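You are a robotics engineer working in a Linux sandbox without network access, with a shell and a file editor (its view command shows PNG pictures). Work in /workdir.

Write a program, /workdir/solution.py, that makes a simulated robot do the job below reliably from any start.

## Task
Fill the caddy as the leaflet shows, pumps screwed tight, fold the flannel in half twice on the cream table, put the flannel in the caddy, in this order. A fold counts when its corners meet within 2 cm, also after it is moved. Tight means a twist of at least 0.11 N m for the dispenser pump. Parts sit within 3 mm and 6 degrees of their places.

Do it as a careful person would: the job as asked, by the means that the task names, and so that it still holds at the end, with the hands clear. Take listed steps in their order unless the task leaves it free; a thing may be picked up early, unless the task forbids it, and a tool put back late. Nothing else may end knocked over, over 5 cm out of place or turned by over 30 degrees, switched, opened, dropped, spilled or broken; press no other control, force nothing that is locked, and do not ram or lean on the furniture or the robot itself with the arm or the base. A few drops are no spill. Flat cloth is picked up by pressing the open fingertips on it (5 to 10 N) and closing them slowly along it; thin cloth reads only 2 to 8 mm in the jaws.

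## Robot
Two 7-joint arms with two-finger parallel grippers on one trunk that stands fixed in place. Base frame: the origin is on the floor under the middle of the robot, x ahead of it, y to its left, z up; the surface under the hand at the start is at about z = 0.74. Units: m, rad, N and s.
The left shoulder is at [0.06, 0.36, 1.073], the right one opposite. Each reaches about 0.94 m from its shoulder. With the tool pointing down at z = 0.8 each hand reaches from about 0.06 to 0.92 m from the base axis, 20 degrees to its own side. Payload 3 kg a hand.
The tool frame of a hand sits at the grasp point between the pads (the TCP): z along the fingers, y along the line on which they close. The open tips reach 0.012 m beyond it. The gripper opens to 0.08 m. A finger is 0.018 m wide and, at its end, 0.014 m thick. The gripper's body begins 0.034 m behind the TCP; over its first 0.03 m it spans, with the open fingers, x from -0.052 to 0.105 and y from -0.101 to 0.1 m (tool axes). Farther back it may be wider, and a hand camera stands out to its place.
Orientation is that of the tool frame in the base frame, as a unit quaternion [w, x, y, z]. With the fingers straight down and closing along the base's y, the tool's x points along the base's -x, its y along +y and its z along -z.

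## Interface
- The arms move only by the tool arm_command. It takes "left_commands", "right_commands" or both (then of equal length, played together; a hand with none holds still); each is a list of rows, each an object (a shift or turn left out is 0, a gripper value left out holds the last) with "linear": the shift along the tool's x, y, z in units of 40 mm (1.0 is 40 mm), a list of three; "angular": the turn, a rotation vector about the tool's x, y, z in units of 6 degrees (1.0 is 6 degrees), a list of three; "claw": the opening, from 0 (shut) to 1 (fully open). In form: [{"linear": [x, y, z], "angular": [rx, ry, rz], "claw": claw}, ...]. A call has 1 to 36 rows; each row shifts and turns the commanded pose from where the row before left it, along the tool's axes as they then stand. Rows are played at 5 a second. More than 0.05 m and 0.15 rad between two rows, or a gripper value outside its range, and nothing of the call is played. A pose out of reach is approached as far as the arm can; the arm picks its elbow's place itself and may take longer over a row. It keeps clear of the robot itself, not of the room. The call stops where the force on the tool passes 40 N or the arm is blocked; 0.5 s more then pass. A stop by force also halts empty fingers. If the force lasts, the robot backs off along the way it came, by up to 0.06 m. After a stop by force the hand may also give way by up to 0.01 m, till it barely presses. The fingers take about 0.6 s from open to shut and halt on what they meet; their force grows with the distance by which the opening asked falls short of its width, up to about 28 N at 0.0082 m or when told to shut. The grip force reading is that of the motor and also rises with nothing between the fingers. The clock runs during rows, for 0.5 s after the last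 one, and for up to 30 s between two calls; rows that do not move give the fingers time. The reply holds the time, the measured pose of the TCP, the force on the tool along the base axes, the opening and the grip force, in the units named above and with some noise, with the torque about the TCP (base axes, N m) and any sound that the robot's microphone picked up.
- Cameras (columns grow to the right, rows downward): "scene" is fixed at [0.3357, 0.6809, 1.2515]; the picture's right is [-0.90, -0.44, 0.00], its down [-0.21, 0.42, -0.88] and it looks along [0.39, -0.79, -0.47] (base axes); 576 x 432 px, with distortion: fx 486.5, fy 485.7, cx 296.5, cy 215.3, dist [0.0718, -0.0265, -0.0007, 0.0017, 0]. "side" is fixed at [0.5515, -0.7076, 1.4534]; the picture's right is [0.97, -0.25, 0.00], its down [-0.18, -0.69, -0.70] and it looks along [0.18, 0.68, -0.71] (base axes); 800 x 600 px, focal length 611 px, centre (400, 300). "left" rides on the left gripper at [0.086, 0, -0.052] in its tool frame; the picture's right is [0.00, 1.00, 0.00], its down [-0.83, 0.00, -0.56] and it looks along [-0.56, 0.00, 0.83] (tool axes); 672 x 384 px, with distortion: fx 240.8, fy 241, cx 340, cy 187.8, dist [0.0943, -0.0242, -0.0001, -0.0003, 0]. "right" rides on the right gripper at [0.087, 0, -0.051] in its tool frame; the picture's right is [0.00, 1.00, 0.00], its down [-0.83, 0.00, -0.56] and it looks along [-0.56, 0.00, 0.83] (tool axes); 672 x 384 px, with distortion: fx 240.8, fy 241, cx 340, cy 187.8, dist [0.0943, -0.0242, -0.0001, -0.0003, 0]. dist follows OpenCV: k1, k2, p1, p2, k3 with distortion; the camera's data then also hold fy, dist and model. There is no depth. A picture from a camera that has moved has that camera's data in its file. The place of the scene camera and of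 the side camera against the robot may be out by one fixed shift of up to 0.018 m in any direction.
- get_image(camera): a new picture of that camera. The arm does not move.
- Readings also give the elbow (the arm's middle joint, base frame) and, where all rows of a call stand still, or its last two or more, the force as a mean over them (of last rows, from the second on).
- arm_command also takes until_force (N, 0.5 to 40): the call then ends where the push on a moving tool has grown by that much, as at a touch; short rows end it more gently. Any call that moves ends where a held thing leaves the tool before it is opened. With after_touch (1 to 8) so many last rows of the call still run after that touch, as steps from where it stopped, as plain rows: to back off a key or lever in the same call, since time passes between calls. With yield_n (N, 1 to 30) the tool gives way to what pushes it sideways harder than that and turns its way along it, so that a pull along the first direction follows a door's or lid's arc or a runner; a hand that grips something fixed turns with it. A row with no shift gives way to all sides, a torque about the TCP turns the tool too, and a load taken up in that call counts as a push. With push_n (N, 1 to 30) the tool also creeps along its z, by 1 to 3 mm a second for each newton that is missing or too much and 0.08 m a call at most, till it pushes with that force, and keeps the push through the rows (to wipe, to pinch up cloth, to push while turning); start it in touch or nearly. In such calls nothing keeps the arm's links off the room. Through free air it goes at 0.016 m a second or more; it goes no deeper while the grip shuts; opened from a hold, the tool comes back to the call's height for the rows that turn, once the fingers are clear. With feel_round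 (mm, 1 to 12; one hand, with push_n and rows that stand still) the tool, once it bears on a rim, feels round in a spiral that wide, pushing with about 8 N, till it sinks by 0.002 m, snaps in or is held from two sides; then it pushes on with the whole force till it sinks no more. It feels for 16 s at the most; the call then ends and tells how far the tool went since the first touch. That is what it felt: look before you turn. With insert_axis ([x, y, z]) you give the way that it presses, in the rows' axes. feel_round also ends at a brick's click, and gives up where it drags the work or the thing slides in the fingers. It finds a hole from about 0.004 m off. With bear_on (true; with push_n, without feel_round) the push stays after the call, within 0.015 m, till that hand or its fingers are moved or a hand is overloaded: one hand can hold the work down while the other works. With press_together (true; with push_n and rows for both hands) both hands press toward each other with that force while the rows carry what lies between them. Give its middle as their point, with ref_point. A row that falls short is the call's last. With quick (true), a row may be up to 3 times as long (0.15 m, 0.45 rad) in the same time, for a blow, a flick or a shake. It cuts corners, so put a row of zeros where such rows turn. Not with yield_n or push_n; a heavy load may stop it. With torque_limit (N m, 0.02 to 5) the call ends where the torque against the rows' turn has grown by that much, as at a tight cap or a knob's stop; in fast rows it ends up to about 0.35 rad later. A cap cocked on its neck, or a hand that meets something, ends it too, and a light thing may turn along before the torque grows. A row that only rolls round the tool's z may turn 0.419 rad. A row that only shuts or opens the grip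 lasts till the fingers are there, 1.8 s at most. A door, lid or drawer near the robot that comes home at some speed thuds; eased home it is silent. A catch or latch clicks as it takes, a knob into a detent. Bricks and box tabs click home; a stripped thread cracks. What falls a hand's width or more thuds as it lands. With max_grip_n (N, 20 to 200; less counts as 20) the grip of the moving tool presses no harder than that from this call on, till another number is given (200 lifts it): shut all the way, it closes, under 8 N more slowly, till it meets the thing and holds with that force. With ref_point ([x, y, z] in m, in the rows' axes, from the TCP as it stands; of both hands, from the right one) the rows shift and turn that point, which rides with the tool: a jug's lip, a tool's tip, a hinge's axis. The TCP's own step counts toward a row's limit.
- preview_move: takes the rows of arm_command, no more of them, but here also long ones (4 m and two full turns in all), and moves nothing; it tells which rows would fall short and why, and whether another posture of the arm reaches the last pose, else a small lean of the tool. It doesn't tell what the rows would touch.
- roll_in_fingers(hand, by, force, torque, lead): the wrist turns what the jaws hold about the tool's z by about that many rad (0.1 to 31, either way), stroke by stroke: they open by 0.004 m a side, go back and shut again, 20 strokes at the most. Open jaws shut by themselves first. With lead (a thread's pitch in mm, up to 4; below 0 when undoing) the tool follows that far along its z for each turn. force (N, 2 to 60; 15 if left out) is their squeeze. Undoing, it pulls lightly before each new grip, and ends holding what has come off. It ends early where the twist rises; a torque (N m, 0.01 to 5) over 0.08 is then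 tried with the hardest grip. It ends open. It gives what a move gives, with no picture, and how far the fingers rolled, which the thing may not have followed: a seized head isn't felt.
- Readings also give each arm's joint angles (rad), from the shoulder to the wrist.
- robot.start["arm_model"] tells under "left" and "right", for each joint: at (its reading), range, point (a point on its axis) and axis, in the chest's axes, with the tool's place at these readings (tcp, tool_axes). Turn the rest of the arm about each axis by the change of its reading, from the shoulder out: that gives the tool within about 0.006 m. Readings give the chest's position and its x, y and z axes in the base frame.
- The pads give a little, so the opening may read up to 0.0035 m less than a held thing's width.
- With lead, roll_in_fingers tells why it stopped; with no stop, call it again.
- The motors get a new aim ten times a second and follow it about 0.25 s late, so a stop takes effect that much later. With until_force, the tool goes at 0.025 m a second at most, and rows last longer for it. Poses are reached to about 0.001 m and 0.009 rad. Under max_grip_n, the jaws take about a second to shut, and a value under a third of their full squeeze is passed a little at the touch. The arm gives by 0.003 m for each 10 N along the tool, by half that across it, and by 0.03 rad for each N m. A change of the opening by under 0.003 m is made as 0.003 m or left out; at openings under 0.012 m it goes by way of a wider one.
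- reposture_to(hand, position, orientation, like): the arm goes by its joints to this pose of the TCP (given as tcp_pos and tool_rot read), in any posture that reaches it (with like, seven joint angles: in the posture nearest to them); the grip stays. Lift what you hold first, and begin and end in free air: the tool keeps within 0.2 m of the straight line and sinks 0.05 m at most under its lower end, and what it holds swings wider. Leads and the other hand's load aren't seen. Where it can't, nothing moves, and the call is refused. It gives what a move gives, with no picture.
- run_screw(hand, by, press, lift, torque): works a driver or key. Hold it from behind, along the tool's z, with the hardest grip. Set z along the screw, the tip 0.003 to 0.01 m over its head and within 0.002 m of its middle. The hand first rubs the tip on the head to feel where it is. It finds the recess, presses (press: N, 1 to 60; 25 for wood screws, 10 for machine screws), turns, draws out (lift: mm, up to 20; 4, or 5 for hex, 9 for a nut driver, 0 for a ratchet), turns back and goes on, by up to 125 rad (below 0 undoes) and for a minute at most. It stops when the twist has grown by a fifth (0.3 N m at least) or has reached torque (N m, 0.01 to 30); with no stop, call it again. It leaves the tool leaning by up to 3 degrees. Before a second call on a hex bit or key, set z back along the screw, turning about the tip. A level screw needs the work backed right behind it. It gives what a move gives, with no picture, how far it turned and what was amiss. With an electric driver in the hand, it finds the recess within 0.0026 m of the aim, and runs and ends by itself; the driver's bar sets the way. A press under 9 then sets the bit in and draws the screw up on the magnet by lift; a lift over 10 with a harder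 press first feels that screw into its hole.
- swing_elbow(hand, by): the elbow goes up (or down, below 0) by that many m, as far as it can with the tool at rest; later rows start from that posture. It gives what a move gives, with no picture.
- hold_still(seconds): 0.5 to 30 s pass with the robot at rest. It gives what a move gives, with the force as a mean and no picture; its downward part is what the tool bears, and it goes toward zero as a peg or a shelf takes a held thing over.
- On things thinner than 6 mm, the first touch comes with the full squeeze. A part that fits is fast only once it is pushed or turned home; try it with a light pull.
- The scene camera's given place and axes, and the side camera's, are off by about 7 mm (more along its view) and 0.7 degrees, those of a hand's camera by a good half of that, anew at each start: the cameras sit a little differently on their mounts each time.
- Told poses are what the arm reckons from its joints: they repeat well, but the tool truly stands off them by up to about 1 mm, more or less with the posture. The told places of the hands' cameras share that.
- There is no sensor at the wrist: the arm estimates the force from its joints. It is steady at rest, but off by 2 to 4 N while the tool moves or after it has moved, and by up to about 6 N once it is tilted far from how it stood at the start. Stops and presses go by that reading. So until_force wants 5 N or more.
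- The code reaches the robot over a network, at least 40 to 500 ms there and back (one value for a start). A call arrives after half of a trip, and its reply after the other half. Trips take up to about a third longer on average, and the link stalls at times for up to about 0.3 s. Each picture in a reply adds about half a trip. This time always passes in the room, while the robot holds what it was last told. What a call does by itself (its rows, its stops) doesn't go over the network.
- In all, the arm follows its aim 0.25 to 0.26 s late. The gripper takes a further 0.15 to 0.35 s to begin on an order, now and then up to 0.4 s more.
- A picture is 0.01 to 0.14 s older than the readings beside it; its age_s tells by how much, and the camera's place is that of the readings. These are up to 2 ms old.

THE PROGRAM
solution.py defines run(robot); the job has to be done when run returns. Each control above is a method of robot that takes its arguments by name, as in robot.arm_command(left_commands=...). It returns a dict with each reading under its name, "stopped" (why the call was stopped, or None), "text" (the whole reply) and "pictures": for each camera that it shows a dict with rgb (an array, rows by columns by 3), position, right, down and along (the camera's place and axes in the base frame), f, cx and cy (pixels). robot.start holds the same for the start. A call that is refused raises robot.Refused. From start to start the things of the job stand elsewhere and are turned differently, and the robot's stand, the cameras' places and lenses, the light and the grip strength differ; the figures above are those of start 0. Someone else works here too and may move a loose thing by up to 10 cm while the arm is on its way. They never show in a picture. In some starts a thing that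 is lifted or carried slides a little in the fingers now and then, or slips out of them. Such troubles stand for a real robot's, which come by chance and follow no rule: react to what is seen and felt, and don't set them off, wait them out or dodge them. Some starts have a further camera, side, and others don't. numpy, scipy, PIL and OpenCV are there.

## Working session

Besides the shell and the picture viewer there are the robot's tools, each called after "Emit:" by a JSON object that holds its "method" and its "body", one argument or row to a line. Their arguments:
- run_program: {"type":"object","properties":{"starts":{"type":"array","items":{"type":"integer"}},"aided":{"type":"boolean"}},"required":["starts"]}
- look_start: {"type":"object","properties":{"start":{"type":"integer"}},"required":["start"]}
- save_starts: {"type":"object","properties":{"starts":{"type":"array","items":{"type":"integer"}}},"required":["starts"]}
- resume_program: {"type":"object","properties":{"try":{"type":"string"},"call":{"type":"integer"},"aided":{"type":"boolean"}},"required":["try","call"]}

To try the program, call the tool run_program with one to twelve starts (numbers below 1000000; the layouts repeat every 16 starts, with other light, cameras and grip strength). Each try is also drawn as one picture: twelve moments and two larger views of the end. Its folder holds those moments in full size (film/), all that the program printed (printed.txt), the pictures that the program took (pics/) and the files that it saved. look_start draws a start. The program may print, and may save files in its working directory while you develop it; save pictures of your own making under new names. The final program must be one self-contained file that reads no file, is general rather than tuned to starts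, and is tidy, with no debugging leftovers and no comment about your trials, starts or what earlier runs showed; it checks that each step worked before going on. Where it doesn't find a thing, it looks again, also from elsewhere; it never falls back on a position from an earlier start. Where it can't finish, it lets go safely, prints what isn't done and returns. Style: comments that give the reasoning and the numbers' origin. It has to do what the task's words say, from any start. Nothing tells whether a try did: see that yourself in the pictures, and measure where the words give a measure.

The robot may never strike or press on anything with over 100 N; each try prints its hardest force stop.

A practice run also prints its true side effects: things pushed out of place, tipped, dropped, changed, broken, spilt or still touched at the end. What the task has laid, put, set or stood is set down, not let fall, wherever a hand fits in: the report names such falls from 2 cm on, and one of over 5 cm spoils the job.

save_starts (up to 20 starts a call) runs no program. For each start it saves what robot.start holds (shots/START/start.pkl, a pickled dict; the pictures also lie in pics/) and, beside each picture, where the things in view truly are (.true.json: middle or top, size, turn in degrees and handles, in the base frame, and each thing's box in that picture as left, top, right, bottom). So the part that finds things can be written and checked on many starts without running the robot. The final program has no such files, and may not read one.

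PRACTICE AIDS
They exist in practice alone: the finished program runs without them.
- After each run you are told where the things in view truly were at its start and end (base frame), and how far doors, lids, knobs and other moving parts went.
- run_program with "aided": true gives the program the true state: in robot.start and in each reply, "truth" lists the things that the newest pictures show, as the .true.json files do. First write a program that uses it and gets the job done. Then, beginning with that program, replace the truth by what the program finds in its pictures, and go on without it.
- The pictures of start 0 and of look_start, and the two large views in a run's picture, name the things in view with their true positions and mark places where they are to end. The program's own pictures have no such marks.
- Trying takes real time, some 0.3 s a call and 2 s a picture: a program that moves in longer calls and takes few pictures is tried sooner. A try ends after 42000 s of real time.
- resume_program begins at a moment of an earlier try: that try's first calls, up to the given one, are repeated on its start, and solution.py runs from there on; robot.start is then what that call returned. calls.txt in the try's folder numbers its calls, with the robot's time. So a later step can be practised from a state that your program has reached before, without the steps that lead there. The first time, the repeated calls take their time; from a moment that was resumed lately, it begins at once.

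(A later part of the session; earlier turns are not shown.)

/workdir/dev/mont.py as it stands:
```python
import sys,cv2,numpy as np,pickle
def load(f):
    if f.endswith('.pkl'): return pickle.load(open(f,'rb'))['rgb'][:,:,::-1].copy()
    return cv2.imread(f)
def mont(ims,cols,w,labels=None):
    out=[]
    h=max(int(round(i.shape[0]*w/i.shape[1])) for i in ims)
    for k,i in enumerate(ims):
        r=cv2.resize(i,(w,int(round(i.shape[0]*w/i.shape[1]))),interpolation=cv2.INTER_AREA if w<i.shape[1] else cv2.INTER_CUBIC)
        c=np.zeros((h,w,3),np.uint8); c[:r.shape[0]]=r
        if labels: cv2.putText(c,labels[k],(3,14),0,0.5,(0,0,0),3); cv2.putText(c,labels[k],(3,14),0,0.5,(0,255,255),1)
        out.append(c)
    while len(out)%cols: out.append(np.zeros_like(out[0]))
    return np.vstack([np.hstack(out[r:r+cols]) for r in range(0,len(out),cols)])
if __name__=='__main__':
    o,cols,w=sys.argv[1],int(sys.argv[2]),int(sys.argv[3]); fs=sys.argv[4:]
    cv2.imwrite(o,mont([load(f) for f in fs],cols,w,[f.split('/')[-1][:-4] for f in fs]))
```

```bash
cd /workdir; cat src/80_flannel.py src/90_run.py
```

```text
# ---------------------------------------------------------------------------------------------
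# Folding the flannel
# ---------------------------------------------------------------------------------------------
# How an edge of 1, 2 or 4 layers is pinched: the opening; the outer finger's gap from the edge;
# how much higher the inner fingertip stands, which is the cloth's pressed thickness; the most lean.
PINCHES = {1: (0.05, 0.009, 0.0035, 20), 2: (0.058, 0.009, 0.0065, 20), 4: (0.078, 0.011, 0.012, 9)}
HELD = 0.0015           # each layer keeps the shut jaws at least so far apart
FINGER = 0.014          # a fingertip's thickness
# The outline after 0, 1 and 2 folds: its short side (from, to) and its long side (from, to). The
# upper bounds are passed where the corners lie more than about 2 cm apart.
SHAPES = [(0.265, 0.3, 0.265, 0.3), (0.125, 0.153, 0.27, 0.303), (0.12, 0.153, 0.13, 0.164)]


def jaw(xy, z, inward, side, lean=0.0):
    """The pose for an edge: closing along the heading `inward`, the camera to that side of it (1: left)."""
    return Pose(at(xy, z), tool(inward - 90 * side, lean, inward))


def folds_in(outline):
    """How many folds the outline shows, or None if it isn't a neat rectangle."""
    short, long = outline.sides
    for folds, (a, b, c, d) in enumerate(SHAPES):
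        if a < short < b and c < long < d and outline.area > 0.84 * short * long:
            return folds
    return None


def near_hem(outline):
    """The left and right corner of a hem that lies free toward the robot, or None."""
    found = []
    for (i, _, _), (j, _, _) in itertools.permutations(outline.tips(), 2):
        left, right = outline.points[i], outline.points[j]
        inward = wrap(heading(left - right) - 90)
        if 0.225 < dist(left, right) < 0.295 and abs(inward) < 40 and (outline.middle - left) @ towards(inward) > 0:
            found.append((outline.bow(i, j) + 0.3 * abs(dist(left, right) - SIDE), (left, right)))
    return min(found, key=lambda hem: hem[0], default=(0, None))[1]


class Folding:
    """The flannel is spread and folded by both hands, watched by the left one's camera."""

    def __init__(self, arms, scene):
        self.arms, self.scene = arms, scene
        self.left, self.right = arms.hands
        self.sides = {self.left: 1, self.right: -1}
        self.line = 0.135       # the y about which it is spread: both arms reach far enough there
        self.last_y = 0.27      # where to look for it first: it lies to the left of the caddy
        self.folds = 0

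    def overview(self):
        """The flannel's whole outline from above."""
        left, right = self.left, self.right
        for y in (self.last_y, 0.15, 0.4, -0.1):
            self.arms.insist(self.arms.move({left: [left.overhead(left.pose), Pose([0.66, y, 1.02], tool())],
                                             right: [right.overhead(right.pose), REST['right']]}, opening=WIDE, settle=1))
            with contextlib.suppress(Trouble):
                outline = Outline(left.look(), LAYER * 2 ** self.folds)
                if outline.seen.mean() > 0.97:
                    self.last_y = outline.middle[1]
                    return outline
        raise Trouble('the flannel was not found')

    def keep_clear(self):
        """Note where the flannel lies, so that the caddy isn't slid into it."""
        polygon = cv2.boxPoints(cv2.minAreaRect(self.overview().points.astype(np.float32))).astype(float)
        self.scene.heaps = [Thing(Body('flannel', 'pink', [Prism(polygon, 0.0, 0.04)]), Pose.standing(0, 0, 0))]
        self.left.travel(REST['left'])

    def carry(self, stages, layers=1, **options):
        """Move the hands that hold the flannel from stage to stage; they must still hold it then."""
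        arrived = self.arms.move({hand: [stage[hand] for stage in stages] for hand in stages[0]}, **options)
        if any(hand.width < HELD * layers for hand in stages[0]):
            raise Trouble('the flannel is not between the fingers')
        self.arms.insist(arrived or not self.arms.stopped)

    def pinch(self, spots, layers):
        """Take the flannel by its edge. spots: {hand: (point on the edge, heading inward, side)}.

        The inner fingertip presses on the cloth and stays put, so that the cloth doesn't shift. The
        outer one slides along the table and shoves the edge up against it. The hand leans so that
        both tips bear at once; aiming 3 to 6 mm too deep gives the 5 to 10 N a tip that this takes.
        """
        opening, gap, step, most_lean = PINCHES[layers]
        sink, shut = 0.002 + 0.001 * layers, 0.0045 * layers

        def stance(point, inward, side, width):
            lean = min(math.degrees(math.asin(step / (width + FINGER))), most_lean)
            cos, sin = towards(lean)
            return jaw(point + towards(inward) * (opening - gap - cos * width / 2 - TIP * sin),
                       TABLE + sin * (width / 2 + FINGER) + TIP * cos - sink, inward, side, lean)

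        widths = np.linspace(opening, shut, 1 + math.ceil((opening - shut) / 0.006))
        paths = {hand: [stance(*spot, width) for width in widths] for hand, spot in spots.items()}
        for hand, path in paths.items():
            self.check_room(hand, path[0], opening)
        self.arms.insist(self.arms.move({hand: [path[0].shifted(UP * 0.05), path[0].shifted(UP * 0.012)]
                                         for hand, path in paths.items()}, opening=opening, settle=1))
        self.arms.insist(self.arms.move({hand: path[:1] for hand, path in paths.items()},
                                        speed=0.04, settle=1, pressing=True))
        # The fingers start a row later than the arm, so the first row only lifts a hair.
        paths = {hand: [path[0].shifted(UP * 0.0002)] + path[1:] for hand, path in paths.items()}
        if self.arms.play(paths, [*widths[1:], 0.0], pressing=True):
            self.arms.play({hand: [hand.aim] * 2 for hand in spots}, [None] * 2, pressing=True)
        else:
            self.arms.grip(list(spots), 0.0)
        self.carry([{hand: hand.aim.shifted(UP * 0.025) for hand in spots}], layers, speed=0.08)

    def check_room(self, hand, pose, opening):
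        points = pose.points(gripper(opening))
        if hand.stretch(pose) > 0.7 or any(thing.gap(points) < LEAST_ROOM for thing in self.scene.known()):
            raise Trouble('the flannel lies where the hand cannot take it')

    def let_go(self, inward, opening, share=1.0):
        """Open so that the finger on the `inward` side stays put, or by that share, and doesn't drag the cloth."""
        steps = np.array([1, 2, 3, 4, 4, 4]) / 4
        self.arms.play({hand: [hand.aim.shifted(at(-towards(angle) * share * opening / 2 * k, 0.0012 * k)) for k in steps]
                        for hand, angle in inward.items()}, [*(0.006 + opening * steps[:4]), None, None])

    def put_down(self):
        """After a trouble: lay down what a hand still holds, over the table, and let go."""
        holders = [hand for hand in self.sides if HELD < hand.width < 0.03]
        if holders and min(hand.pose.p[2] for hand in holders) > TABLE + 0.08:
            hand = holders[0]
            other, side = next(other for other in self.sides if other is not hand), self.sides[hand]
            other.grip(WIDE)
            other.move(other.overhead(other.pose), REST[other.name])
            hand.move(hand.leaning(at(hand.pose.xy, 1.1), 0), hand.leaning([0.7, self.line + side * 0.15, 1.1], 0),
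                      hand.leaning([0.66, self.line - side * 0.1, TABLE + 0.03], 90 * side), speed=0.15)
            holders, self.folds = [hand], 0
        for hand in holders:
            hand.move(hand.pose.raised_to(TABLE + 0.032), speed=0.1)
            hand.grip(0.05)

    def drag_out(self, outline):
        """Take a heap by its sharpest near corner and drag that along the table's edge, past the
        middle. The cloth trails out behind it, with a hem toward the robot."""
        hand, options = self.left, []
        for k, angle, inward in outline.tips():
            tip = outline.points[k]
            pose = Pose(at(tip + towards(inward) * 0.023, TABLE + 0.0135), tool(heading(outline.middle - tip) + 6))
            options += [(angle + 400 * tip[0], tip, pose) for pose in (pose, pose.turned(180)) if hand.reaches(pose)][:1]
        if not options:
            raise Trouble('no corner of the flannel is within reach')
        _, tip, pose = min(options, key=lambda option: option[0])
        self.check_room(hand, pose, 0.04)
        hand.travel(pose.raised_to(TABLE + 0.09), 0.04)
        if np.linalg.norm(Outline(hand.look()).points - tip, axis=1).min() > 0.012:
            raise Trouble('the flannel is not where it was')
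        hand.move(pose.raised_to(TABLE + 0.028), settle=1)
        hand.move(pose, speed=0.04, settle=1, pressing=True)
        # Rows that move a hair keep their 0.2 s, so the fingers close along the cloth in 1.2 s.
        if not self.arms.play({hand: [pose.shifted(UP * 0.0003 * (k % 2)) for k in range(8)]},
                              [*np.linspace(0.04, 0.0, 7)[1:], None, None], pressing=True):
            hand.grip(0.0)
        way = ((tip[0] - 0.022, tip[1] - 0.005, -30), (0.645, self.line + 0.195, 30),
               (0.645, self.line + 0.09, 80), (0.66, self.line - 0.11, 100))
        self.last_y = self.line
        self.carry([{hand: Pose([x, y, TABLE + 0.025], tool(yaw))} for x, y, yaw in way], speed=0.15)
        hand.grip(0.06)

    def take_hem(self, left, right):
        """Pinch a hem near both its corners, after a close look at each. Returns half the hands' distance."""
        inward, across = heading(left - right) - 90, unit(left - right)
        self.arms.insist(self.arms.move(
            {hand: [jaw(corner - across * side * 0.022 + towards(inward) * 0.02, TABLE + 0.1, inward, side)]
             for (hand, side), corner in zip(self.sides.items(), (left, right))}, opening=0.05, settle=1))
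        seen = [Outline(hand.look()).corner(inward + side * 135)[0] for hand, side in self.sides.items()]
        if max(dist(seen[0], left), dist(seen[1], right)) > 0.035:
            raise Trouble('the flannel is not where it was')
        left, right = seen
        inward, across = heading(left - right) - 90, unit(left - right)
        # The two hands can't come nearer to each other than 0.222 m.
        inset = float(np.clip((dist(left, right) - 0.222) / 2, 0.008, 0.025))
        self.pinch({hand: (corner - across * side * inset, inward, side)
                    for (hand, side), corner in zip(self.sides.items(), seen)}, 1)
        return dist(left, right) / 2 - inset

    def abreast(self, half, x, z, lean=0, y=None, inward=0):
        """Both hands side by side, leaning more where they must to reach."""
        poses = {}
        for hand, side in self.sides.items():
            xy = np.array([x, self.line if y is None else y]) + towards(inward + 90) * side * half
            pose = jaw(xy, z, inward, side, lean)
            poses[hand] = pose if hand.stretch(pose) < 0.695 else hand.leaning(pose.p, inward - 90 * side, least=lean)
        return poses

    def hang(self, half):
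        """Let the flannel hang free just off the table's edge, where its creases fall out. Drawn
        forward from there, it comes over the edge flat."""
        self.last_y = self.line
        self.carry([{hand: hand.pose.raised_to(TABLE + 0.13) for hand in self.sides}, self.abreast(half, 0.63, 1.04),
                    self.abreast(half, 0.52, 1.04), self.abreast(half, 0.52, 0.97)], speed=0.15, settle=2)

    def spread(self, left, right):
        half = max(self.take_hem(left, right) + 0.003, 0.111)
        self.hang(half)
        self.carry([self.abreast(half, 0.62, 0.93), self.abreast(half, 0.8, 0.8, 25), self.abreast(half, 0.84, 0.785, 30)],
                   speed=0.13)
        self.arms.grip(self.arms.hands, 0.05)

    def first_fold(self, left, right):
        """Lay the flannel out from its hem till the other hem lies on the table, then bring the held
        one back onto that. The last 6 cm go by two looks at the lower corners."""
        half = self.take_hem(left, right) + 0.0015
        self.hang(half)
        self.carry([self.abreast(half, 0.62, 0.93), self.abreast(half, 0.812, 0.84, 20), self.abreast(half, 0.715, 0.8)],
                   speed=0.12, settle=1)
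        # The pinched hem falls 40.5 mm in front of the TCP, and 10 mm to the left, once let go.
        for short, z in ((0.018, 0.778), (0.0, 0.775)):
            left, right = (lower_corner(hand.look(), 0, -90 * side) for hand, side in self.sides.items())
            inward = heading(left - right) - 90
            if abs(dist(left, right) - SIDE) > 0.03 or abs(wrap(inward)) > 20:
                raise Trouble('the lower hem does not lie flat')
            x, y = (left + right) / 2 + towards(inward) * (0.0405 + short) - towards(inward + 90) * 0.01
            self.carry([self.abreast(half, x, z, 0, y, inward)], speed=0.07, settle=1)
        self.let_go({hand: inward for hand in self.sides}, 0.045)
        self.folds = 1

    def second_fold(self, outline):
        """Take the left end by both layers, about midway, and lay it on the right end."""
        hand = self.left
        left, right = (outline.points[outline.farthest(angle)] for angle in (135, -135))
        inward = heading(right - left)
        ahead, back, depth = towards(inward + 90), -towards(inward), 0.06
        self.arms.insist(hand.move(jaw(left + ahead * depth - back * 0.02, TABLE + 0.11, inward, -1), opening=0.05, settle=1))
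        close = Outline(hand.look(), 2 * LAYER)
        corner = close.points[close.farthest(inward - 135)]
        if dist(corner, left) > 0.035:
            raise Trouble('the flannel is not where it was')
        self.pinch({hand: (close.edge_point(corner, ahead, depth, back), inward, -1)}, 2)

        def over(xy, z):
            return {hand: jaw(xy + ahead * depth, z, inward, -1)}

        # The pinched end falls 44 mm beyond the TCP once let go.
        middle = (corner + right) / 2
        self.carry([over(middle + back * 0.045, 0.835), over(middle - back * 0.005, 0.84),
                    over(right + back * 0.066, 0.797)], speed=0.1, settle=1)
        with contextlib.suppress(Trouble):
            seen = lower_corner(hand.look(), inward + 180, inward + 90)
            right = seen if dist(seen, right) < 0.03 else right
        self.carry([over(right + back * 0.044, 0.785)], speed=0.06, settle=1)
        self.let_go({hand: inward + 180}, 0.055, 0.7)
        hand.move(hand.pose.shifted(at(-back * 0.02, 0.05)), speed=0.08)
        self.folds = 2

    def fold(self):
        """Take the flannel, step by step as it is seen to lie, to two folds. Returns its outline then."""
        self.scene.heaps = []
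        bottles = max(thing.middle[1] for thing in self.scene.load) + 0.03
        # The hand that holds the right corner needs 0.1 m beside that corner.
        self.line = max(0.135, bottles + SIDE / 2 + 0.096)
        for _ in range(9):
            outline = self.overview()
            folds = folds_in(outline)
            self.folds = folds if folds is not None and folds <= self.folds else 0
            (left, left_fault), (right, right_fault) = outline.corner(135), outline.corner(-135)
            if self.folds == 2:
                return outline
            if self.folds == 1:
                self.second_fold(outline)
            elif max(left_fault, right_fault) < 0.005 and 0.265 < dist(left, right) < 0.295 and outline.area > 0.055:
                self.first_fold(left, right)
            elif near_hem(outline):
                self.spread(*near_hem(outline))
            else:
                self.drag_out(outline)
        raise Trouble('the flannel does not come to lie neatly')

    def lay_in_tray(self):
        """Carry the folded flannel by its near edge, close to the loose corners, so that the layers
        can't shift. It is lowered onto the tray's far side and drawn back till it lies flat."""
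        hand, scene = self.right, self.scene
        outline = self.fold()
        self.left.travel(REST['left'])
        scene.relocate(scene.caddy)
        inward = wrap(outline.yaw, 90)
        ahead, leftward, depth = towards(inward), towards(inward + 90), T['d3']
        corner = outline.points[outline.farthest(inward - 135)]
        hand.travel(jaw(corner + leftward * depth + ahead * 0.03, TABLE + 0.11, inward, -1))
        close = Outline(hand.look(), 0.022)
        if dist(close.points[close.farthest(inward - 135)], corner) > 0.035:
            raise Trouble('the flannel is not where it was')
        edge = close.edge_point(close.points[close.farthest(inward - 135)], leftward, depth, -ahead)
        self.pinch({hand: (edge, inward, -1)}, 4)
        grip, final = edge + ahead * 0.06, scene.caddy.pose.yaw + 90
        away = towards(final)
        end = (scene.caddy.pose.points([TRAY_X, 0.004, 0.0]) + yawed(final - inward) @ at(grip - outline.middle, 0.0))[:2]

        def over(xy, z, angle=final):
            return {hand: hand.leaning(at(xy, z), angle + 90)}

        # At 1.04 m its lower edge passes over the pumps.
        self.carry([over(grip + ahead * 0.03, 0.83, inward), over(grip + ahead * 0.05, 0.95, inward),
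                    over(grip + ahead * 0.02, 1.04, inward)], 4, speed=0.1)
        self.carry([over(end + away * 0.05, 1.04), over(end + away * 0.09, 0.95), over(end + away * 0.09, 0.9)], 4,
                   speed=0.15, settle=3)
        self.carry([over(end + away * 0.085, 0.862), over(end + away * 0.012, 0.805), over(end, 0.795), over(end, T['z3'])], 4,
                   speed=0.07, settle=1, pressing=True)
        e=away; R=hand; A=self.arms
        w0=R.width; n=8; W=0.07; c0=R.aim.R[:,1]*np.sign(R.aim.R[:2,1]@e); inner=R.aim.p+c0*w0/2+R.aim.R[:,2]*TIP; path=[]
        for tilt in range(T['tilt3'],-1,-2):
            path=[]
            for k in list(range(0,n+1))+[n]:
                wk=w0+(W-w0)*k/n; Rk=tipped(tilt*k/n,final+180)@R.aim.R; ck=Rk[:,1]*np.sign(Rk[:2,1]@e); path.append(Pose(inner-ck*wk/2-Rk[:,2]*TIP+[0,0,0.0002*(k==0)],Rk))
            if R.stretch(path[-1])<0.697: break
        A.play({R:path},[w0+(W-w0)*k/n for k in range(1,n+1)]+[None]*2,pressing=True)
        hand.move(hand.aim.shifted(UP * 0.06), speed=0.08)

    def check_in_tray(self):
        caddy = self.scene.caddy.pose
        outline = Outline(self.scene.view(caddy.points([TRAY_X, 0.0, 0.0])[:2], 0), FLOOR + 4 * LAYER)
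        if dist(outline.middle, caddy.points([TRAY_X, 0.0, 0.0])[:2]) > 0.035 or outline.sides[1] > 0.19:
            raise Trouble('the flannel does not lie neatly in the tray')


# ---------------------------------------------------------------------------------------------
# The job
# ---------------------------------------------------------------------------------------------
def retried(step, recover, tries):
    """Run a step; after a trouble, recover and run it again."""
    for attempt in range(tries):
        try:
            if attempt:
                recover()
            return step()
        except Trouble as trouble:
            if attempt == tries - 1:
                raise
            print('Trying again:', trouble)


def run(robot):
    arms = Arms(robot)
    scene = Scene(arms.right)
    filling, folding = Filling(arms, scene), Folding(arms, scene)

    def look_round():
        folding.keep_clear()
        scene.calibrate()
        scene.survey()
        scene.calibrate_by_caddy(arms.left)

    # The leaflet's order: the soap, both bottles, both pumps. The far pump goes first, so that the
    # near one isn't in the hand's way.
    rigid = [('find the things', look_round)]
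    rigid += [(f'put the {part.body.name} in its pocket', functools.partial(filling.put_in, part))
              for part in (scene.soap, scene.wash, scene.lotion)]
    rigid += [(f'screw a pump onto the {bottle.body.name}', functools.partial(filling.fit_pump, bottle))
              for bottle in (scene.lotion, scene.wash)]
    rigid += [('slide the caddy back', filling.put_back)]
    steps = [(name, step, filling.recover, filling.set_back, 7) for name, step in rigid]
    steps += [(name, step, folding.put_down, folding.put_down, tries) for name, step, tries in (
        ('fold the flannel twice', folding.fold, 7), ('lay the flannel in the caddy', folding.lay_in_tray, 4),
        ('see it lie neatly there', folding.check_in_tray, 1))]

    for done, (_, step, recover, let_go, tries) in enumerate(steps):
        try:
            retried(step, recover, tries)
        except (Trouble, robot.Refused) as trouble:
            print(f'Stopped: {trouble}. Not done:', '; '.join(name for name, *_ in steps[done:]))
            with contextlib.suppress(Trouble, robot.Refused):
                let_go()
            break
    for hand in arms.hands:
        with contextlib.suppress(Trouble, robot.Refused):
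            hand.travel(REST[hand.name])
```

```bash
cd /workdir; cat dev/spy.py; echo ------; cat dev/r3.py; echo -----; cat dev/e11.py; ls dev
```

```text
# ---- dev harness: logs calls, saves pictures, keeps truth
import pickle, time, traceback
_log=open('log.txt','w')
np.set_printoptions(precision=4,suppress=True,linewidth=200)
def log(*a,**k): print(*a,file=_log,flush=True,**k)
class Spy:
    def __init__(s,robot):
        s.r=robot; s.start=robot.start; s.Refused=robot.Refused; s.last=dict(robot.start); s.truth=robot.start.get('truth'); s.n=0; s.tag=None; s.k=0; s.calls=open('rows.txt','w')
    def __getattr__(s,name):
        f=getattr(s.r,name)
        def g(**kw):
            s.k+=1
            try: rep=f(**kw)
            except s.Refused as e: log('REFUSED',name,str(e)[:200]); raise
            s.last.update({k:v for k,v in rep.items() if k!='pictures'})
            if rep.get('truth'): s.truth=rep['truth']
            if name=='get_image':
                cam=kw['camera']; d=dict(rep['pictures'][cam]); d['readings']={k:v for k,v in s.last.items() if k not in('text','arm_model','pictures')}; d['cam']=cam
                d['rgb']=np.asarray(d['rgb']).astype(np.uint8); s.n+=1
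                tag=s.tag or '%03d'%s.n; s.tag=None
                pickle.dump(d,open(f'shot_{tag}.pkl','wb')); log(f'#{s.k} shot',tag,cam)
            elif name!='preview_move':
                l=s.last; ex=[x for x in rep['text'].split('\n') if x and not x.startswith(('left_','right_','chest','time','truth','stops so far')) and 'joints allow' not in x]
                hs=[h for h in('left','right') if h+'_commands' in kw or kw.get('hand')==h]
                print(f"#{s.k} t={l['time']:.1f} {name[:4]}",*[f"{h[0]}{len(kw.get(h+'_commands',[]))} p={l[h+'_tcp_pos']} F={l[h+'_contact_force']} w={l[h+'_grip_width']} g={l[h+'_gripper_force']} j={l[h+'_joint angles']}" for h in hs],' '.join(ex)[:300],file=s.calls,flush=True)
                if ex: log(f"#{s.k} t={l['time']:.1f}",' '.join(ex)[:170])
            return rep
        return g
    def things(s):
        t=s.truth or []
        return t['things'] if isinstance(t,dict) and 'things' in t else t
    def thing(s,name): return [t for t in s.things() if t['name']==name and 'centre' in t]
    def cloth(s,tag=''):
        t=s.thing('flannel')
        if t:
            if tag: log(tag,'cloth',t[0]['own_corners'],'open',t[0]['lies_open'],'top',t[0]['top_z'],f"#{s.k} t={s.last['time']}")
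            return np.array(t[0]['own_corners'])
def start_number():
    import os
    try: return int(os.getcwd().split('start')[-1].split('_')[0])
    except ValueError: return 0
------
# ---- instrumented full run
NAMES={'caddy':'caddy','soap':'soap bar','hand wash':'hand wash bottle','hand lotion':'hand lotion bottle','pump holder':'pump holder','pump':'dispenser pump'}
def err(thing,pose=None):
    pose=pose or thing.pose; b=thing.body
    if pose is None: return b.name+' None'
    c=pose.points([0,-0.007,-0.0095] if b is PUMP else [0,0,b.corners[:,2].max()/2]); ts=S.thing(NAMES[b.name])
    if not ts: return b.name+' at %s y%.0f'%(c.round(3),pose.yaw)
    t=min(ts,key=lambda t:dist(t['centre'],c)); e=(c-np.array(t['centre']))*1000
    return '%s e=%.1f,%.1f,%.1f y%.1f tilt %s/%.1f'%(b.name,*e,wrap(pose.yaw-t['yaw'],b.symmetry),t.get('tilt'),math.degrees(math.acos(min(1,pose.R[2,2]))))
def now(): return '#%d t=%.0f'%(S.k,S.last['time'])
def spy_on(cls,name,after,before=None):
    f=getattr(cls,name)
    def g(self,*a,**k):
        if before: before(self,*a,**k)
        try: r=f(self,*a,**k)
        except Trouble as e:
            if not getattr(e,'told',0): log('  !',name,e,now()); e.told=1
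            raise
        after(self,r,*a,**k); return r
    g.__name__=name; setattr(cls,name,g)
def gaps(c): return np.round(sorted(np.linalg.norm((c[i]-c[j])[:2])*1000 for i in range(4) for j in range(i))).astype(int).tolist()
SUMMARY=[]
def cloth_note(tag,o=None):
    c=S.cloth(tag)
    log(tag,now(),'gaps',c is not None and gaps(c),o and ('sides',o.sides,'area %.4f'%o.area,'folds',folds_in(o),o.middle)); return c
def instrument():
    f0=align
    def al(body,pose,shots,others=(),frame=None,ways=ON_TABLE,**k):
        p,q=f0(body,pose,shots,others,frame,ways,**k); al.all.append(round(q,2))
        if 'mount' in k: log('  mount q%.2f'%q,k['mount'])
        return p,q
    al.all=[]; globals()['align']=al
    spy_on(Scene,'best_fit',lambda s,r,t,st,sh,*a: log('  fit',r,sorted(al.all)[-3:],t.pose is not None and ('a%.2f '%agreement(t.body,t.pose,sh,s.known(t))+err(t))),lambda *a:al.all.clear())
    spy_on(Scene,'survey',lambda s,r: log('survey',*[err(t) for t in s.things],now(),sep='\n  '))
    spy_on(Scene,'calibrate_by_caddy',lambda s,r,h: pickle.dump({'right':s.hand.mount,'left':h.mount},open('mounts.pkl','wb')))
    spy_on(Filling,'refit_in_hand',lambda s,r,sh,any_way: log('  jaws',al.all,s.was,'->',err(s.carried.thing)),lambda s,sh,any_way:(al.all.clear(),setattr(s,'was',err(s.carried.thing))))
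    spy_on(Filling,'move_to',lambda s,r,t,*a: log('moved',t.body.name,now()),lambda s,t,r,*a: log('move',t.body.name,'cost %.0f w %.3f op %.3f pick'%(r.cost,r.width,r.opening),(t.pose@r.held.inverse()).p,round(s.hand.twist(t.pose@r.held.inverse())),round(tilt_of(t.pose@r.held.inverse())),'put',round(s.hand.twist(r.goal@r.held.inverse())),round(tilt_of(r.goal@r.held.inverse())),now()))
    spy_on(Filling,'slide',lambda s,r,g,P: log('slid',r,'grip',g.p,round(g.yaw),round(tilt_of(g)),'miss',(s.scene.caddy.pose.xy-P[-1].xy).round(3),round(s.scene.caddy.pose.yaw-P[-1].yaw),'to',P[-1].xy,round(P[-1].yaw),now()))
    spy_on(Filling,'descend',lambda s,r,p,f: log('  descend',r,'dz %.1f'%(1000*(s.hand.pose.p[2]-p.p[2])),'w',s.hand.width,s.hand.force,now()))
    spy_on(Filling,'screw',lambda s,r,*a,**k: log('screw',r,s.hand.pose.p,now()))
    for n in('put_in','fit_pump','put_back','recover'): spy_on(Filling,n,lambda s,r,*a,n=n: log('DONE',n,*[x.body.name for x in a],now()))
    spy_on(Filling,'seen_down',lambda s,r,p,b: log('pump end',r,err(p),err(b),'spout %.0f'%wrap(p.pose.yaw-s.scene.caddy.pose.yaw),[t for t in S.thing('dispenser pump') if dist(t['centre'],p.middle)<0.04]))
    spy_on(Filling,'straddle',lambda s,r,p,b: log('straddled',now()))
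    spy_on(Folding,'overview',lambda s,r: cloth_note('over%d'%s.folds,r))
    for n in('drag_out','spread','first_fold','second_fold','lay_in_tray','put_down'): spy_on(Folding,n,lambda s,r,*a,n=n: log('DONE',n,now()))
    spy_on(Folding,'pinch',lambda s,r,sp,l: log('  pinched',l,[h.width for h in sp],now()))
    spy_on(Folding,'check_in_tray',lambda s,r: SUMMARY.append((lambda c:c is not None and gaps(c)[-1])(cloth_note('end'))))
    def lc(*a,f=lower_corner): r=f(*a); log('  lower corner',r); S.cloth('  '); return r
    globals()['lower_corner']=lc
_run=run
def run(robot):
    global S,T
    S=Spy(robot); t0=time.time(); instrument(); k=start_number()
    T=[dict(d3=0.03,z3=0.79,tilt3=0),dict(d3=0.05,z3=0.774,tilt3=14)][k%2]
    try: _run(S)
    except Exception as e: log(traceback.format_exc()); print('EXC',str(e)[:80])
    print(SUMMARY,round(time.time()-t0),S.last['time'])
-----
def truth(tag):
    S.get_image(camera='right'); h=S.last['right_tcp_pos']
    p=min(S.thing('dispenser pump'),key=lambda t:dist(t['centre'][:2],h[:2])); b=S.thing('hand lotion bottle')[0]; c=S.thing('caddy')[0]
    log(tag,'t',S.last['time'],'hand',h,'F',S.last['right_contact_force'],'pump',p['centre'],p['yaw'],p['tilt'],'bottle',b['centre'],b['yaw'],b.get('tilt'),'caddy',c['centre'],c['yaw'])
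    return np.array(b['centre'])
def run(robot):
    global S
    S=Spy(robot); st=dict(robot.start)
    if 'arm_model' not in st:
        st['arm_model']={h:{'point':[[0,0,0],[0.06,s*0.36,0]]} for h,s in(('left',1),('right',-1))}; S.start=st
    A=Arms(S); R=A.right
    b=truth('start'); R0=R.pose.R; z0=TABLE+FLOOR+LOOSE+0.0155
    for off in [(0,0),(1,0),(-1,0),(2,0),(-2,0),(0,2),(0,-2),(3.5,0),(0,3.5),(-3.5,0),(0,-3.5),(3,3),(0,0)]:
        xy=b[:2]+np.array(off)/1000
        R.move(Pose(at(xy,max(R.pose.p[2],z0+0.012)),R0),speed=0.04,settle=1)
        R.move(Pose(at(xy,z0+0.012),R0),speed=0.06,settle=1)
        R.move(Pose(at(xy,z0-0.005),R0),speed=0.025,settle=1,until_force=6)
        log('OFF',off,'dz %.1f'%(1000*(R.pose.p[2]-z0)),(R.pose.p[:2]-b[:2])*1000)
        if R.pose.p[2]-z0>0.0012 or off==(0,0):
            t=S.last['time']
            rep=A.call('arm_command',right_commands=[{}],push_n=8,feel_round=5)
            log('  FELT dz %.1f'%(1000*(R.pose.p[2]-z0)),(R.pose.p[:2]-b[:2])*1000,'dt %.1f'%(S.last['time']-t),R.force,[x for x in rep['text'].split('\n') if not x.startswith(('left_','right_','chest','time','truth'))])
        b=truth('  after')
        R.move(R.pose.raised_to(z0+0.012),speed=0.04,settle=1)
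cal.py
cam.py
e1.py
e10.py
e11.py
e2.py
e3.py
e4.py
e5.py
e6.py
e7.py
e8.py
e9.py
fake.py
lib0.py
mont.py
mounts.pkl
off.py
pumpfit.py
r1.py
r2.py
r3.py
shrink.py
sim.py
simcloth.py
simfall.py
spy.py
tab.py
top.py
tops.py
```

```bash
cd /workdir; cat /tmp/t2.py; echo ----; cat /tmp/v1.py; echo ----; cat dev/off.py; ./py /tmp/t2.py; grep -h -A0 "^end cloth\|^over2 cloth" runs/017_start10[0478]/log.txt | cut -c1-220
```

```text
from off import *
import re
def frame(o,c):
    m=c[:,:2].mean(0)-o.middle; a=o.yaw+90*round((heading(m)+135-o.yaw)/90); return a
def rel(c,a):
    q=(c[:,:2]-c[3,:2])@yawed(a)[:2,:2]*1000; return ' |'.join('%4d%4d'%tuple(np.round(q[i])) for i in (0,1,2))
for b in ('011','017'):
  for d in runs(b):
    L=open(d+'/log.txt').read()
    g=lambda t:(lambda m:np.array(eval(m[-1])) if m else None)(re.findall(r'^'+t+r' cloth (\[\[.*\]\])',L,re.M))
    a,e=g('fold2' if b=='011' else 'over2'),g('end')
    if a is None or e is None: continue
    m=pickle.load(open(d+'/mounts.pkl','rb')); f=max(glob.glob(d+'/shot_*.pkl'),key=os.path.getmtime) if b=='017' else d+'/shot_end.pkl'
    if not os.path.exists(f): print([os.path.basename(x) for x in glob.glob(d+'/shot_*')][-12:]); break
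    s=load(f); s.remount(m[s.raw['cam']]); o=Outline(s,0.025); an=frame(o,e)
    if a[0,2]<a[1,2]: a=a[[1,0,3,2]]; e=e[[1,0,3,2]]
    print(d[14:].rjust(3),rel(a,0),' -> ',rel(e,an),' z',np.round((e[:,2]-e[3,2])*1000)[:3],round(an))
----
from off import *
import re
ims=[];lab=[]
for k in (100,104,111,107,108,109,110,105):
    d=f'runs/017_start{k}'; m=pickle.load(open(d+'/mounts.pkl','rb'))
    f=sorted(glob.glob(d+'/shot_*.pkl'))[-1]; s=load(f,m['right'])
    c=np.array(eval(re.search(r'end cloth (.*) open',open(d+'/log.txt').read()).group(1)))
    uv=s.project(c); S=4; im=cv2.resize(bgr(s),None,fx=S,fy=S,interpolation=cv2.INTER_CUBIC)
    for i,u in enumerate(uv): cv2.circle(im,tuple(((u+.5)*S).astype(int)),3,[(0,0,255),(0,255,0),(255,0,0),(0,0,0)][i],-1)
    m0=(s.project(c.mean(0)+[0.05,0.05,0])*S).astype(int); ims.append(im[max(m0[1]-380,0):m0[1]+380,m0[0]-420:m0[0]+420]); lab.append(str(k))
save(ims,4,420,lab)
----
import sys,glob,pickle,os,time; sys.path.insert(0,'/workdir/dev')
for f in sorted(glob.glob('/workdir/src/[0-9]*.py')): exec(compile(open(f).read(),f,'exec'))
from mont import mont
np.set_printoptions(precision=2,suppress=True,linewidth=200)
def load(f,mount=np.zeros(6)):
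    d=pickle.load(open(f,'rb')); r=d['readings']; h=d['cam']; q=r[h+'_tool_rot']
    s=Shot(d,Pose(r[h+'_tcp_pos'],Rotation.from_quat(list(q[1:])+[q[0]]).as_matrix()),r[h+'_grip_width'],mount); s.raw=d; return s
def runs(n): return sorted(glob.glob(f'/workdir/runs/{n}_start*'),key=lambda d:int(d.split('start')[1]))
def bgr(s): return s.rgb[:,:,::-1].astype(np.uint8).copy()
COL={'wood':(0,128,255),'pink':(180,105,255),'purple':(160,0,128),'blue':(255,0,0),'green':(0,200,0),'black':(0,0,0),'cream':(255,255,255)}
def seg(s):
    im=np.full(s.size+(3,),128,np.uint8)
    for k,c in COL.items(): im[s.mask(k)]=c
    im[s.fingers]=bgr(s)[s.fingers]; return im
def save(ims,cols,w,labels=None): cv2.imwrite('/workdir/v/a.png',mont(ims,cols,w,labels))
MOUNTS=pickle.load(open('/workdir/dev/mounts.pkl','rb')) if os.path.exists('/workdir/dev/mounts.pkl') else {}
def cload(f):
    k=int(f.split('_start')[1].split('/')[0]); s=load(f)
    if k in MOUNTS: s.remount(MOUNTS[k][s.raw['cam']])
    return s
def draw(s,fits,scale=3,crop=None,pad=25,others=()):
    im=cv2.resize(bgr(s),None,fx=scale,fy=scale,interpolation=cv2.INTER_CUBIC); U=[]
    for body,pose in fits:
        loc,n,ch=edge_points(s,body,pose,others); uv=s.project(pose.points(loc)); U.append(s.project(pose.points(body.corners)))
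        for u in uv: cv2.circle(im,tuple(np.round(((u+0.5)*scale-0.5)*4).astype(int)),4,(0,0,255),-1,cv2.LINE_AA,2)
    if crop:
        U=np.vstack(U); c=(U.min(0)+U.max(0))/2; r=np.ptp(U,axis=0).max()/2+pad; r=min(r,190); c=np.clip(c,r,np.array(s.size[::-1])-r)
        im=im[int((c[1]-r)*scale):int((c[1]+r)*scale),int((c[0]-r)*scale):int((c[0]+r)*scale)]
    return im
011_start0   -1   4 |   0 -11 |   6 -12  ->    -3  11 |   3  -8 |   8 -10  z [20. 10.  4.] 89
011_start4    4   0 |   4 -13 |   7 -13  ->     3   3 |   3 -13 |   1 -12  z [21. 12.  4.] -12
011_start5    4   4 |   6 -12 |   3  -7  ->     6   5 |   2  -9 |   3  -4  z [21. 10.  5.] 3
['shot_ddr.pkl', 'shot_c0sl.pkl', 'shot_a0pl.pkl', 'shot_a0hl.pkl', 'shot_spread0.pkl', 'shot_dsr.pkl', 'shot_a0hr.pkl', 'shot_004.pkl', 'shot_bhr.pkl', 'shot_bhl.pkl', 'shot_placed2.pkl', 'shot_opened2.pkl']
017_start100    3   2 |   6 -14 |   5 -10  ->     5  -1 |   6 -15 |   2  -9  z [17.  9.  3.] -15
017_start104    2  -2 |   3 -13 |   7 -12  ->     1   6 |   4  -9 |   5  -7  z [23. 14.  5.] -21
017_start105    4   1 |   1 -12 |   5 -12  ->     2   9 |   2  -8 |   5  -8  z [22.  8.  3.] 16
017_start107    3   2 |   0 -11 |   4 -12  ->    -2   7 |  -4  -7 |   8 -12  z [20.  9.  3.] -18
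017_start108    1   6 |   5  -9 |   4  -9  ->    -4  10 |   7 -13 |   5  -6  z [23. 17.  3.] -20
017_start109   -5   6 |  10 -11 |   8  -5  ->   -10  13 |   9  -8 |   4  -5  z [14. 13.  4.] 9
017_start110    3   5 |   8 -11 |   7  -8  ->    -6  11 |   9 -11 |   5  -6  z [18. 14.  4.] -17
017_start111   -2   7 |   1  -8 |   4  -7  ->    10   4 |   1  -6 |   5  -7  z [26.  9.  4.] -12
over2 cloth [[0.614, -0.005, 0.764], [0.617, -0.021, 0.757], [0.616, -0.017, 0.748], [0.611, -0.007, 0.743]] open 0.28 top 0.786 #217 t=620.0
--
over2 cloth [[0.614, -0.005, 0.764], [0.617, -0.021, 0.757], [0.616, -0.017, 0.748], [0.611, -0.007, 0.743]] open 0.28 top 0.786 #219 t=621.9
--
end cloth [[0.764, -0.375, 0.766], [0.761, -0.389, 0.758], [0.759, -0.382, 0.752], [0.759, -0.373, 0.749]] open 0.26 top 0.788 #239 t=665.9
--
over2 cloth [[0.609, 0.004, 0.77], [0.61, -0.007, 0.757], [0.614, -0.006, 0.748], [0.607, 0.006, 0.743]] open 0.28 top 0.787 #284 t=813.9
--
over2 cloth [[0.609, 0.004, 0.77], [0.61, -0.007, 0.757], [0.614, -0.006, 0.748], [0.607, 0.006, 0.743]] open 0.28 top 0.787 #286 t=816.2
--
end cloth [[0.768, -0.361, 0.772], [0.765, -0.376, 0.763], [0.767, -0.374, 0.754], [0.765, -0.366, 0.749]] open 0.27 top 0.788 #306 t=864.0
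--
over2 cloth [[0.615, 0.003, 0.764], [0.612, -0.01, 0.757], [0.616, -0.011, 0.747], [0.612, 0.001, 0.743]] open 0.28 top 0.785 #193 t=566.8
--
over2 cloth [[0.615, 0.003, 0.764], [0.612, -0.01, 0.757], [0.616, -0.011, 0.747], [0.612, 0.001, 0.743]] open 0.28 top 0.785 #195 t=568.8
--
end cloth [[0.758, -0.326, 0.769], [0.752, -0.338, 0.758], [0.762, -0.347, 0.752], [0.758, -0.333, 0.749]] open 0.27 top 0.789 #215 t=614.2
--
over2 cloth [[0.607, 0.015, 0.765], [0.611, 0.0, 0.762], [0.61, 0.0, 0.748], [0.606, 0.009, 0.743]] open 0.28 top 0.785 #207 t=576.2
--
over2 cloth [[0.607, 0.015, 0.765], [0.611, 0.0, 0.762], [0.61, 0.0, 0.748], [0.606, 0.009, 0.743]] open 0.28 top 0.785 #209 t=578.0
--
end cloth [[0.739, -0.294, 0.772], [0.741, -0.32, 0.766], [0.742, -0.312, 0.752], [0.739, -0.305, 0.749]] open 0.28 top 0.79 #229 t=618.7
```

```bash
cd /workdir; grep -n "roll" runs/017_start101/rows.txt | cut -c1-520; grep -n "roll" runs/017_start100/rows.txt | cut -c1-520; cat /tmp/both.sh
```

```text
65:#93 t=243.0 roll r0 p=[0.7564, -0.0426, 0.8503] F=[-0.6, 0.8, 0.0] w=0.0477 g=0.1 j=[0.552, 0.96, -0.188, 1.178, 0.188, 1.005, 1.71] fingers rolled: 17.453 strokes: 7
66:#94 t=277.3 roll r0 p=[0.7566, -0.0435, 0.8494] F=[0.3, -0.1, 0.7] w=0.0477 g=0.1 j=[0.278, 0.963, 0.223, 1.182, -0.204, 1.0, -0.576] fingers rolled: 1.553 strokes: 4 stopped: the twist at the wrist rose to the torque asked for
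77:#108 t=370.2 roll r0 p=[0.6213, -0.0244, 0.8512] F=[0.4, -0.3, 1.1] w=0.0473 g=0.1 j=[0.885, 0.646, -0.38, 1.784, 0.323, 0.784, 2.072] fingers rolled: 17.802 strokes: 7
78:#109 t=402.0 roll r0 p=[0.6207, -0.0258, 0.8479] F=[0.4, 0.2, -0.5] w=0.0 g=0.2 j=[0.672, 0.613, -0.147, 1.799, 0.131, 0.745, 1.141] fingers rolled: 2.356 strokes: 2 stopped: the grip shut on nothing
92:#133 t=460.2 roll r0 p=[0.6093, -0.0125, 0.8489] F=[0.9, 0.0, 0.6] w=0.0473 g=0.0 j=[0.714, 0.602, -0.162, 1.819, 0.138, 0.731, 1.018] fingers rolled: 0.157 strokes: 2 stopped: the twist at the wrist rose to the torque asked for
71:#102 t=266.2 roll r0 p=[0.8234, -0.2528, 0.8488] F=[-1.1, -0.8, -0.3] w=0.048 g=0.0 j=[0.312, 1.021, -0.283, 1.084, 0.267, 1.082, 1.813] fingers rolled: 17.802 strokes: 7
72:#103 t=299.4 roll r0 p=[0.8239, -0.253, 0.848] F=[-1.0, -0.3, 0.1] w=0.0477 g=0.0 j=[0.052, 1.009, 0.141, 1.082, -0.134, 1.07, -0.623] fingers rolled: 1.518 strokes: 4 stopped: the twist at the wrist rose to the torque asked for
82:#119 t=340.4 roll r0 p=[0.8234, -0.2543, 0.8473] F=[-1.6, -0.7, -0.4] w=0.0475 g=0.1 j=[0.147, 0.991, -0.014, 1.108, 0.016, 1.042, 0.251] fingers rolled: 0.209 strokes: 2 stopped: the twist at the wrist rose to the torque asked for
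93:#133 t=431.0 roll r0 p=[0.6875, -0.2762, 0.8485] F=[-1.3, 0.0, -0.7] w=0.048 g=0.2 j=[0.483, 0.592, -0.372, 1.885, 0.309, 0.723, 2.042] fingers rolled: 17.977 strokes: 7
94:#134 t=454.7 roll r0 p=[0.6877, -0.2768, 0.8477] F=[-0.6, -0.4, -0.8] w=0.0477 g=0.0 j=[-0.077, 0.567, 0.22, 1.895, -0.197, 0.695, -0.855] fingers rolled: 0.733 strokes: 2 stopped: the twist at the wrist rose to the torque asked for
#!/bin/bash
cd /workdir; f=${3:-dev/sim.py}
./py $f "range($1,$2,2)" > /tmp/s0.txt 2>&1 & ./py $f "range($1+1,$2,2)" > /tmp/s1.txt 2>&1; wait; sort -n /tmp/s0.txt /tmp/s1.txt
```

```bash
cd /workdir; grep -h "pump end" runs/017_start*/log.txt | cut -c1-330 | head -30; ls runs/017_start100 | grep -v shot_; ls runs/017_start100/pics | head -3
```

```text
pump end True pump e=1.0,-0.2,0.1 y0.9 tilt 0/0.0 hand lotion e=0.8,-0.4,-0.0 y1.0 tilt 0/0.0 spout 5 []
pump end True pump e=0.4,0.5,0.3 y-3.2 tilt 0/0.0 hand wash e=0.3,0.6,-0.0 y0.3 tilt 0/0.0 spout -0 []
pump end True pump e=0.6,1.4,-0.1 y-4.3 tilt 0/0.0 hand lotion e=-0.4,0.7,-0.0 y-1.9 tilt 0/0.0 spout 1 []
pump end True pump e=0.9,-0.4,-0.4 y-0.2 tilt 0/0.0 hand wash e=0.6,-0.5,-0.0 y-0.6 tilt 0/0.0 spout 4 []
pump end True pump e=1.5,1.5,0.5 y-2.7 tilt 0/0.0 hand lotion e=1.4,0.6,-0.0 y0.7 tilt 0/0.0 spout -1 []
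pump end True pump e=0.4,1.6,0.1 y-3.2 tilt 0/0.0 hand lotion e=0.4,0.6,-0.0 y-0.4 tilt 0/0.0 spout -0 []
pump end True pump e=1.3,0.5,0.5 y-2.9 tilt 0/0.0 hand wash e=1.2,0.3,-0.0 y1.6 tilt 0/0.0 spout -2 []
pump end True pump e=-0.0,1.2,0.5 y-2.4 tilt 0/0.0 hand lotion e=0.3,0.7,-0.0 y-0.3 tilt 0/0.0 spout -4 []
pump end True pump e=0.6,3.1,-1.4 y-0.7 tilt 0/0.0 hand wash e=0.1,2.4,-0.0 y4.0 tilt 0/0.0 spout -6 []
pump end True pump e=-0.1,2.4,0.0 y-3.6 tilt 0/0.0 hand lotion e=-0.7,2.2,-0.0 y-0.6 tilt 0/0.0 spout -0 []
pump end True pump e=-0.1,-0.1,0.1 y-1.5 tilt 0/0.0 hand wash e=-3.2,0.9,3.0 y0.7 tilt 0/5.6 spout 4 []
pump end True pump e=1.2,1.2,-0.3 y-3.6 tilt 0/0.0 hand lotion e=1.1,1.1,-0.0 y-3.4 tilt 0/0.0 spout -1 []
pump end True pump e=1.5,-0.4,0.1 y-1.2 tilt 0/0.0 hand wash e=1.4,-0.0,-0.0 y-0.1 tilt 0/0.0 spout 3 []
pump end True pump e=1.9,0.1,-1.3 y0.2 tilt 0/0.0 hand lotion e=2.2,0.2,-0.0 y-4.1 tilt 0/0.0 spout -1 []
pump end True pump e=-0.4,0.1,0.7 y-3.9 tilt 0/0.0 hand wash e=0.0,-0.0,-0.0 y2.7 tilt 0/0.0 spout -3 []
pump end True pump e=1.4,0.8,0.4 y-2.2 tilt 0/0.0 hand lotion e=1.3,0.8,-0.0 y0.6 tilt 0/0.0 spout 0 []
pump end True pump e=2.1,-0.7,-0.7 y-0.2 tilt 0/0.0 hand wash e=1.9,-1.1,-0.0 y-3.2 tilt 0/0.0 spout -1 []
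pump end True pump e=0.3,-0.5,0.2 y1.7 tilt 0/0.0 hand lotion e=0.2,-0.5,-0.0 y-0.0 tilt 0/0.0 spout 18 []
pump end True pump e=-0.5,-0.4,0.9 y4.2 tilt 0/0.0 hand wash e=-0.5,0.2,-0.0 y-2.6 tilt 0/0.0 spout 3 []
pump end True pump e=4.2,-3.0,0.3 y44.1 tilt 0/0.0 hand lotion e=-0.0,0.8,-0.0 y-0.3 tilt 0/0.0 spout 57 []
pump end True pump e=0.0,1.0,0.1 y-3.7 tilt 0/0.0 hand wash e=0.8,0.8,-0.0 y-0.5 tilt 0/0.0 spout -3 []
pump end True pump e=1.5,-0.4,-0.9 y0.4 tilt 0/0.0 hand lotion e=1.0,-1.2,-0.0 y-4.5 tilt 0/0.0 spout 2 []
pump end True pump e=-0.4,-0.8,-0.3 y0.5 tilt 0/0.0 hand wash e=-0.6,-0.8,-0.0 y-0.3 tilt 0/0.0 spout -1 []
calls.txt
film
film.png
log.txt
mounts.pkl
pics
printed.txt
rows.txt
solution.py
000_left.json
000_left.png
000_right.json
```

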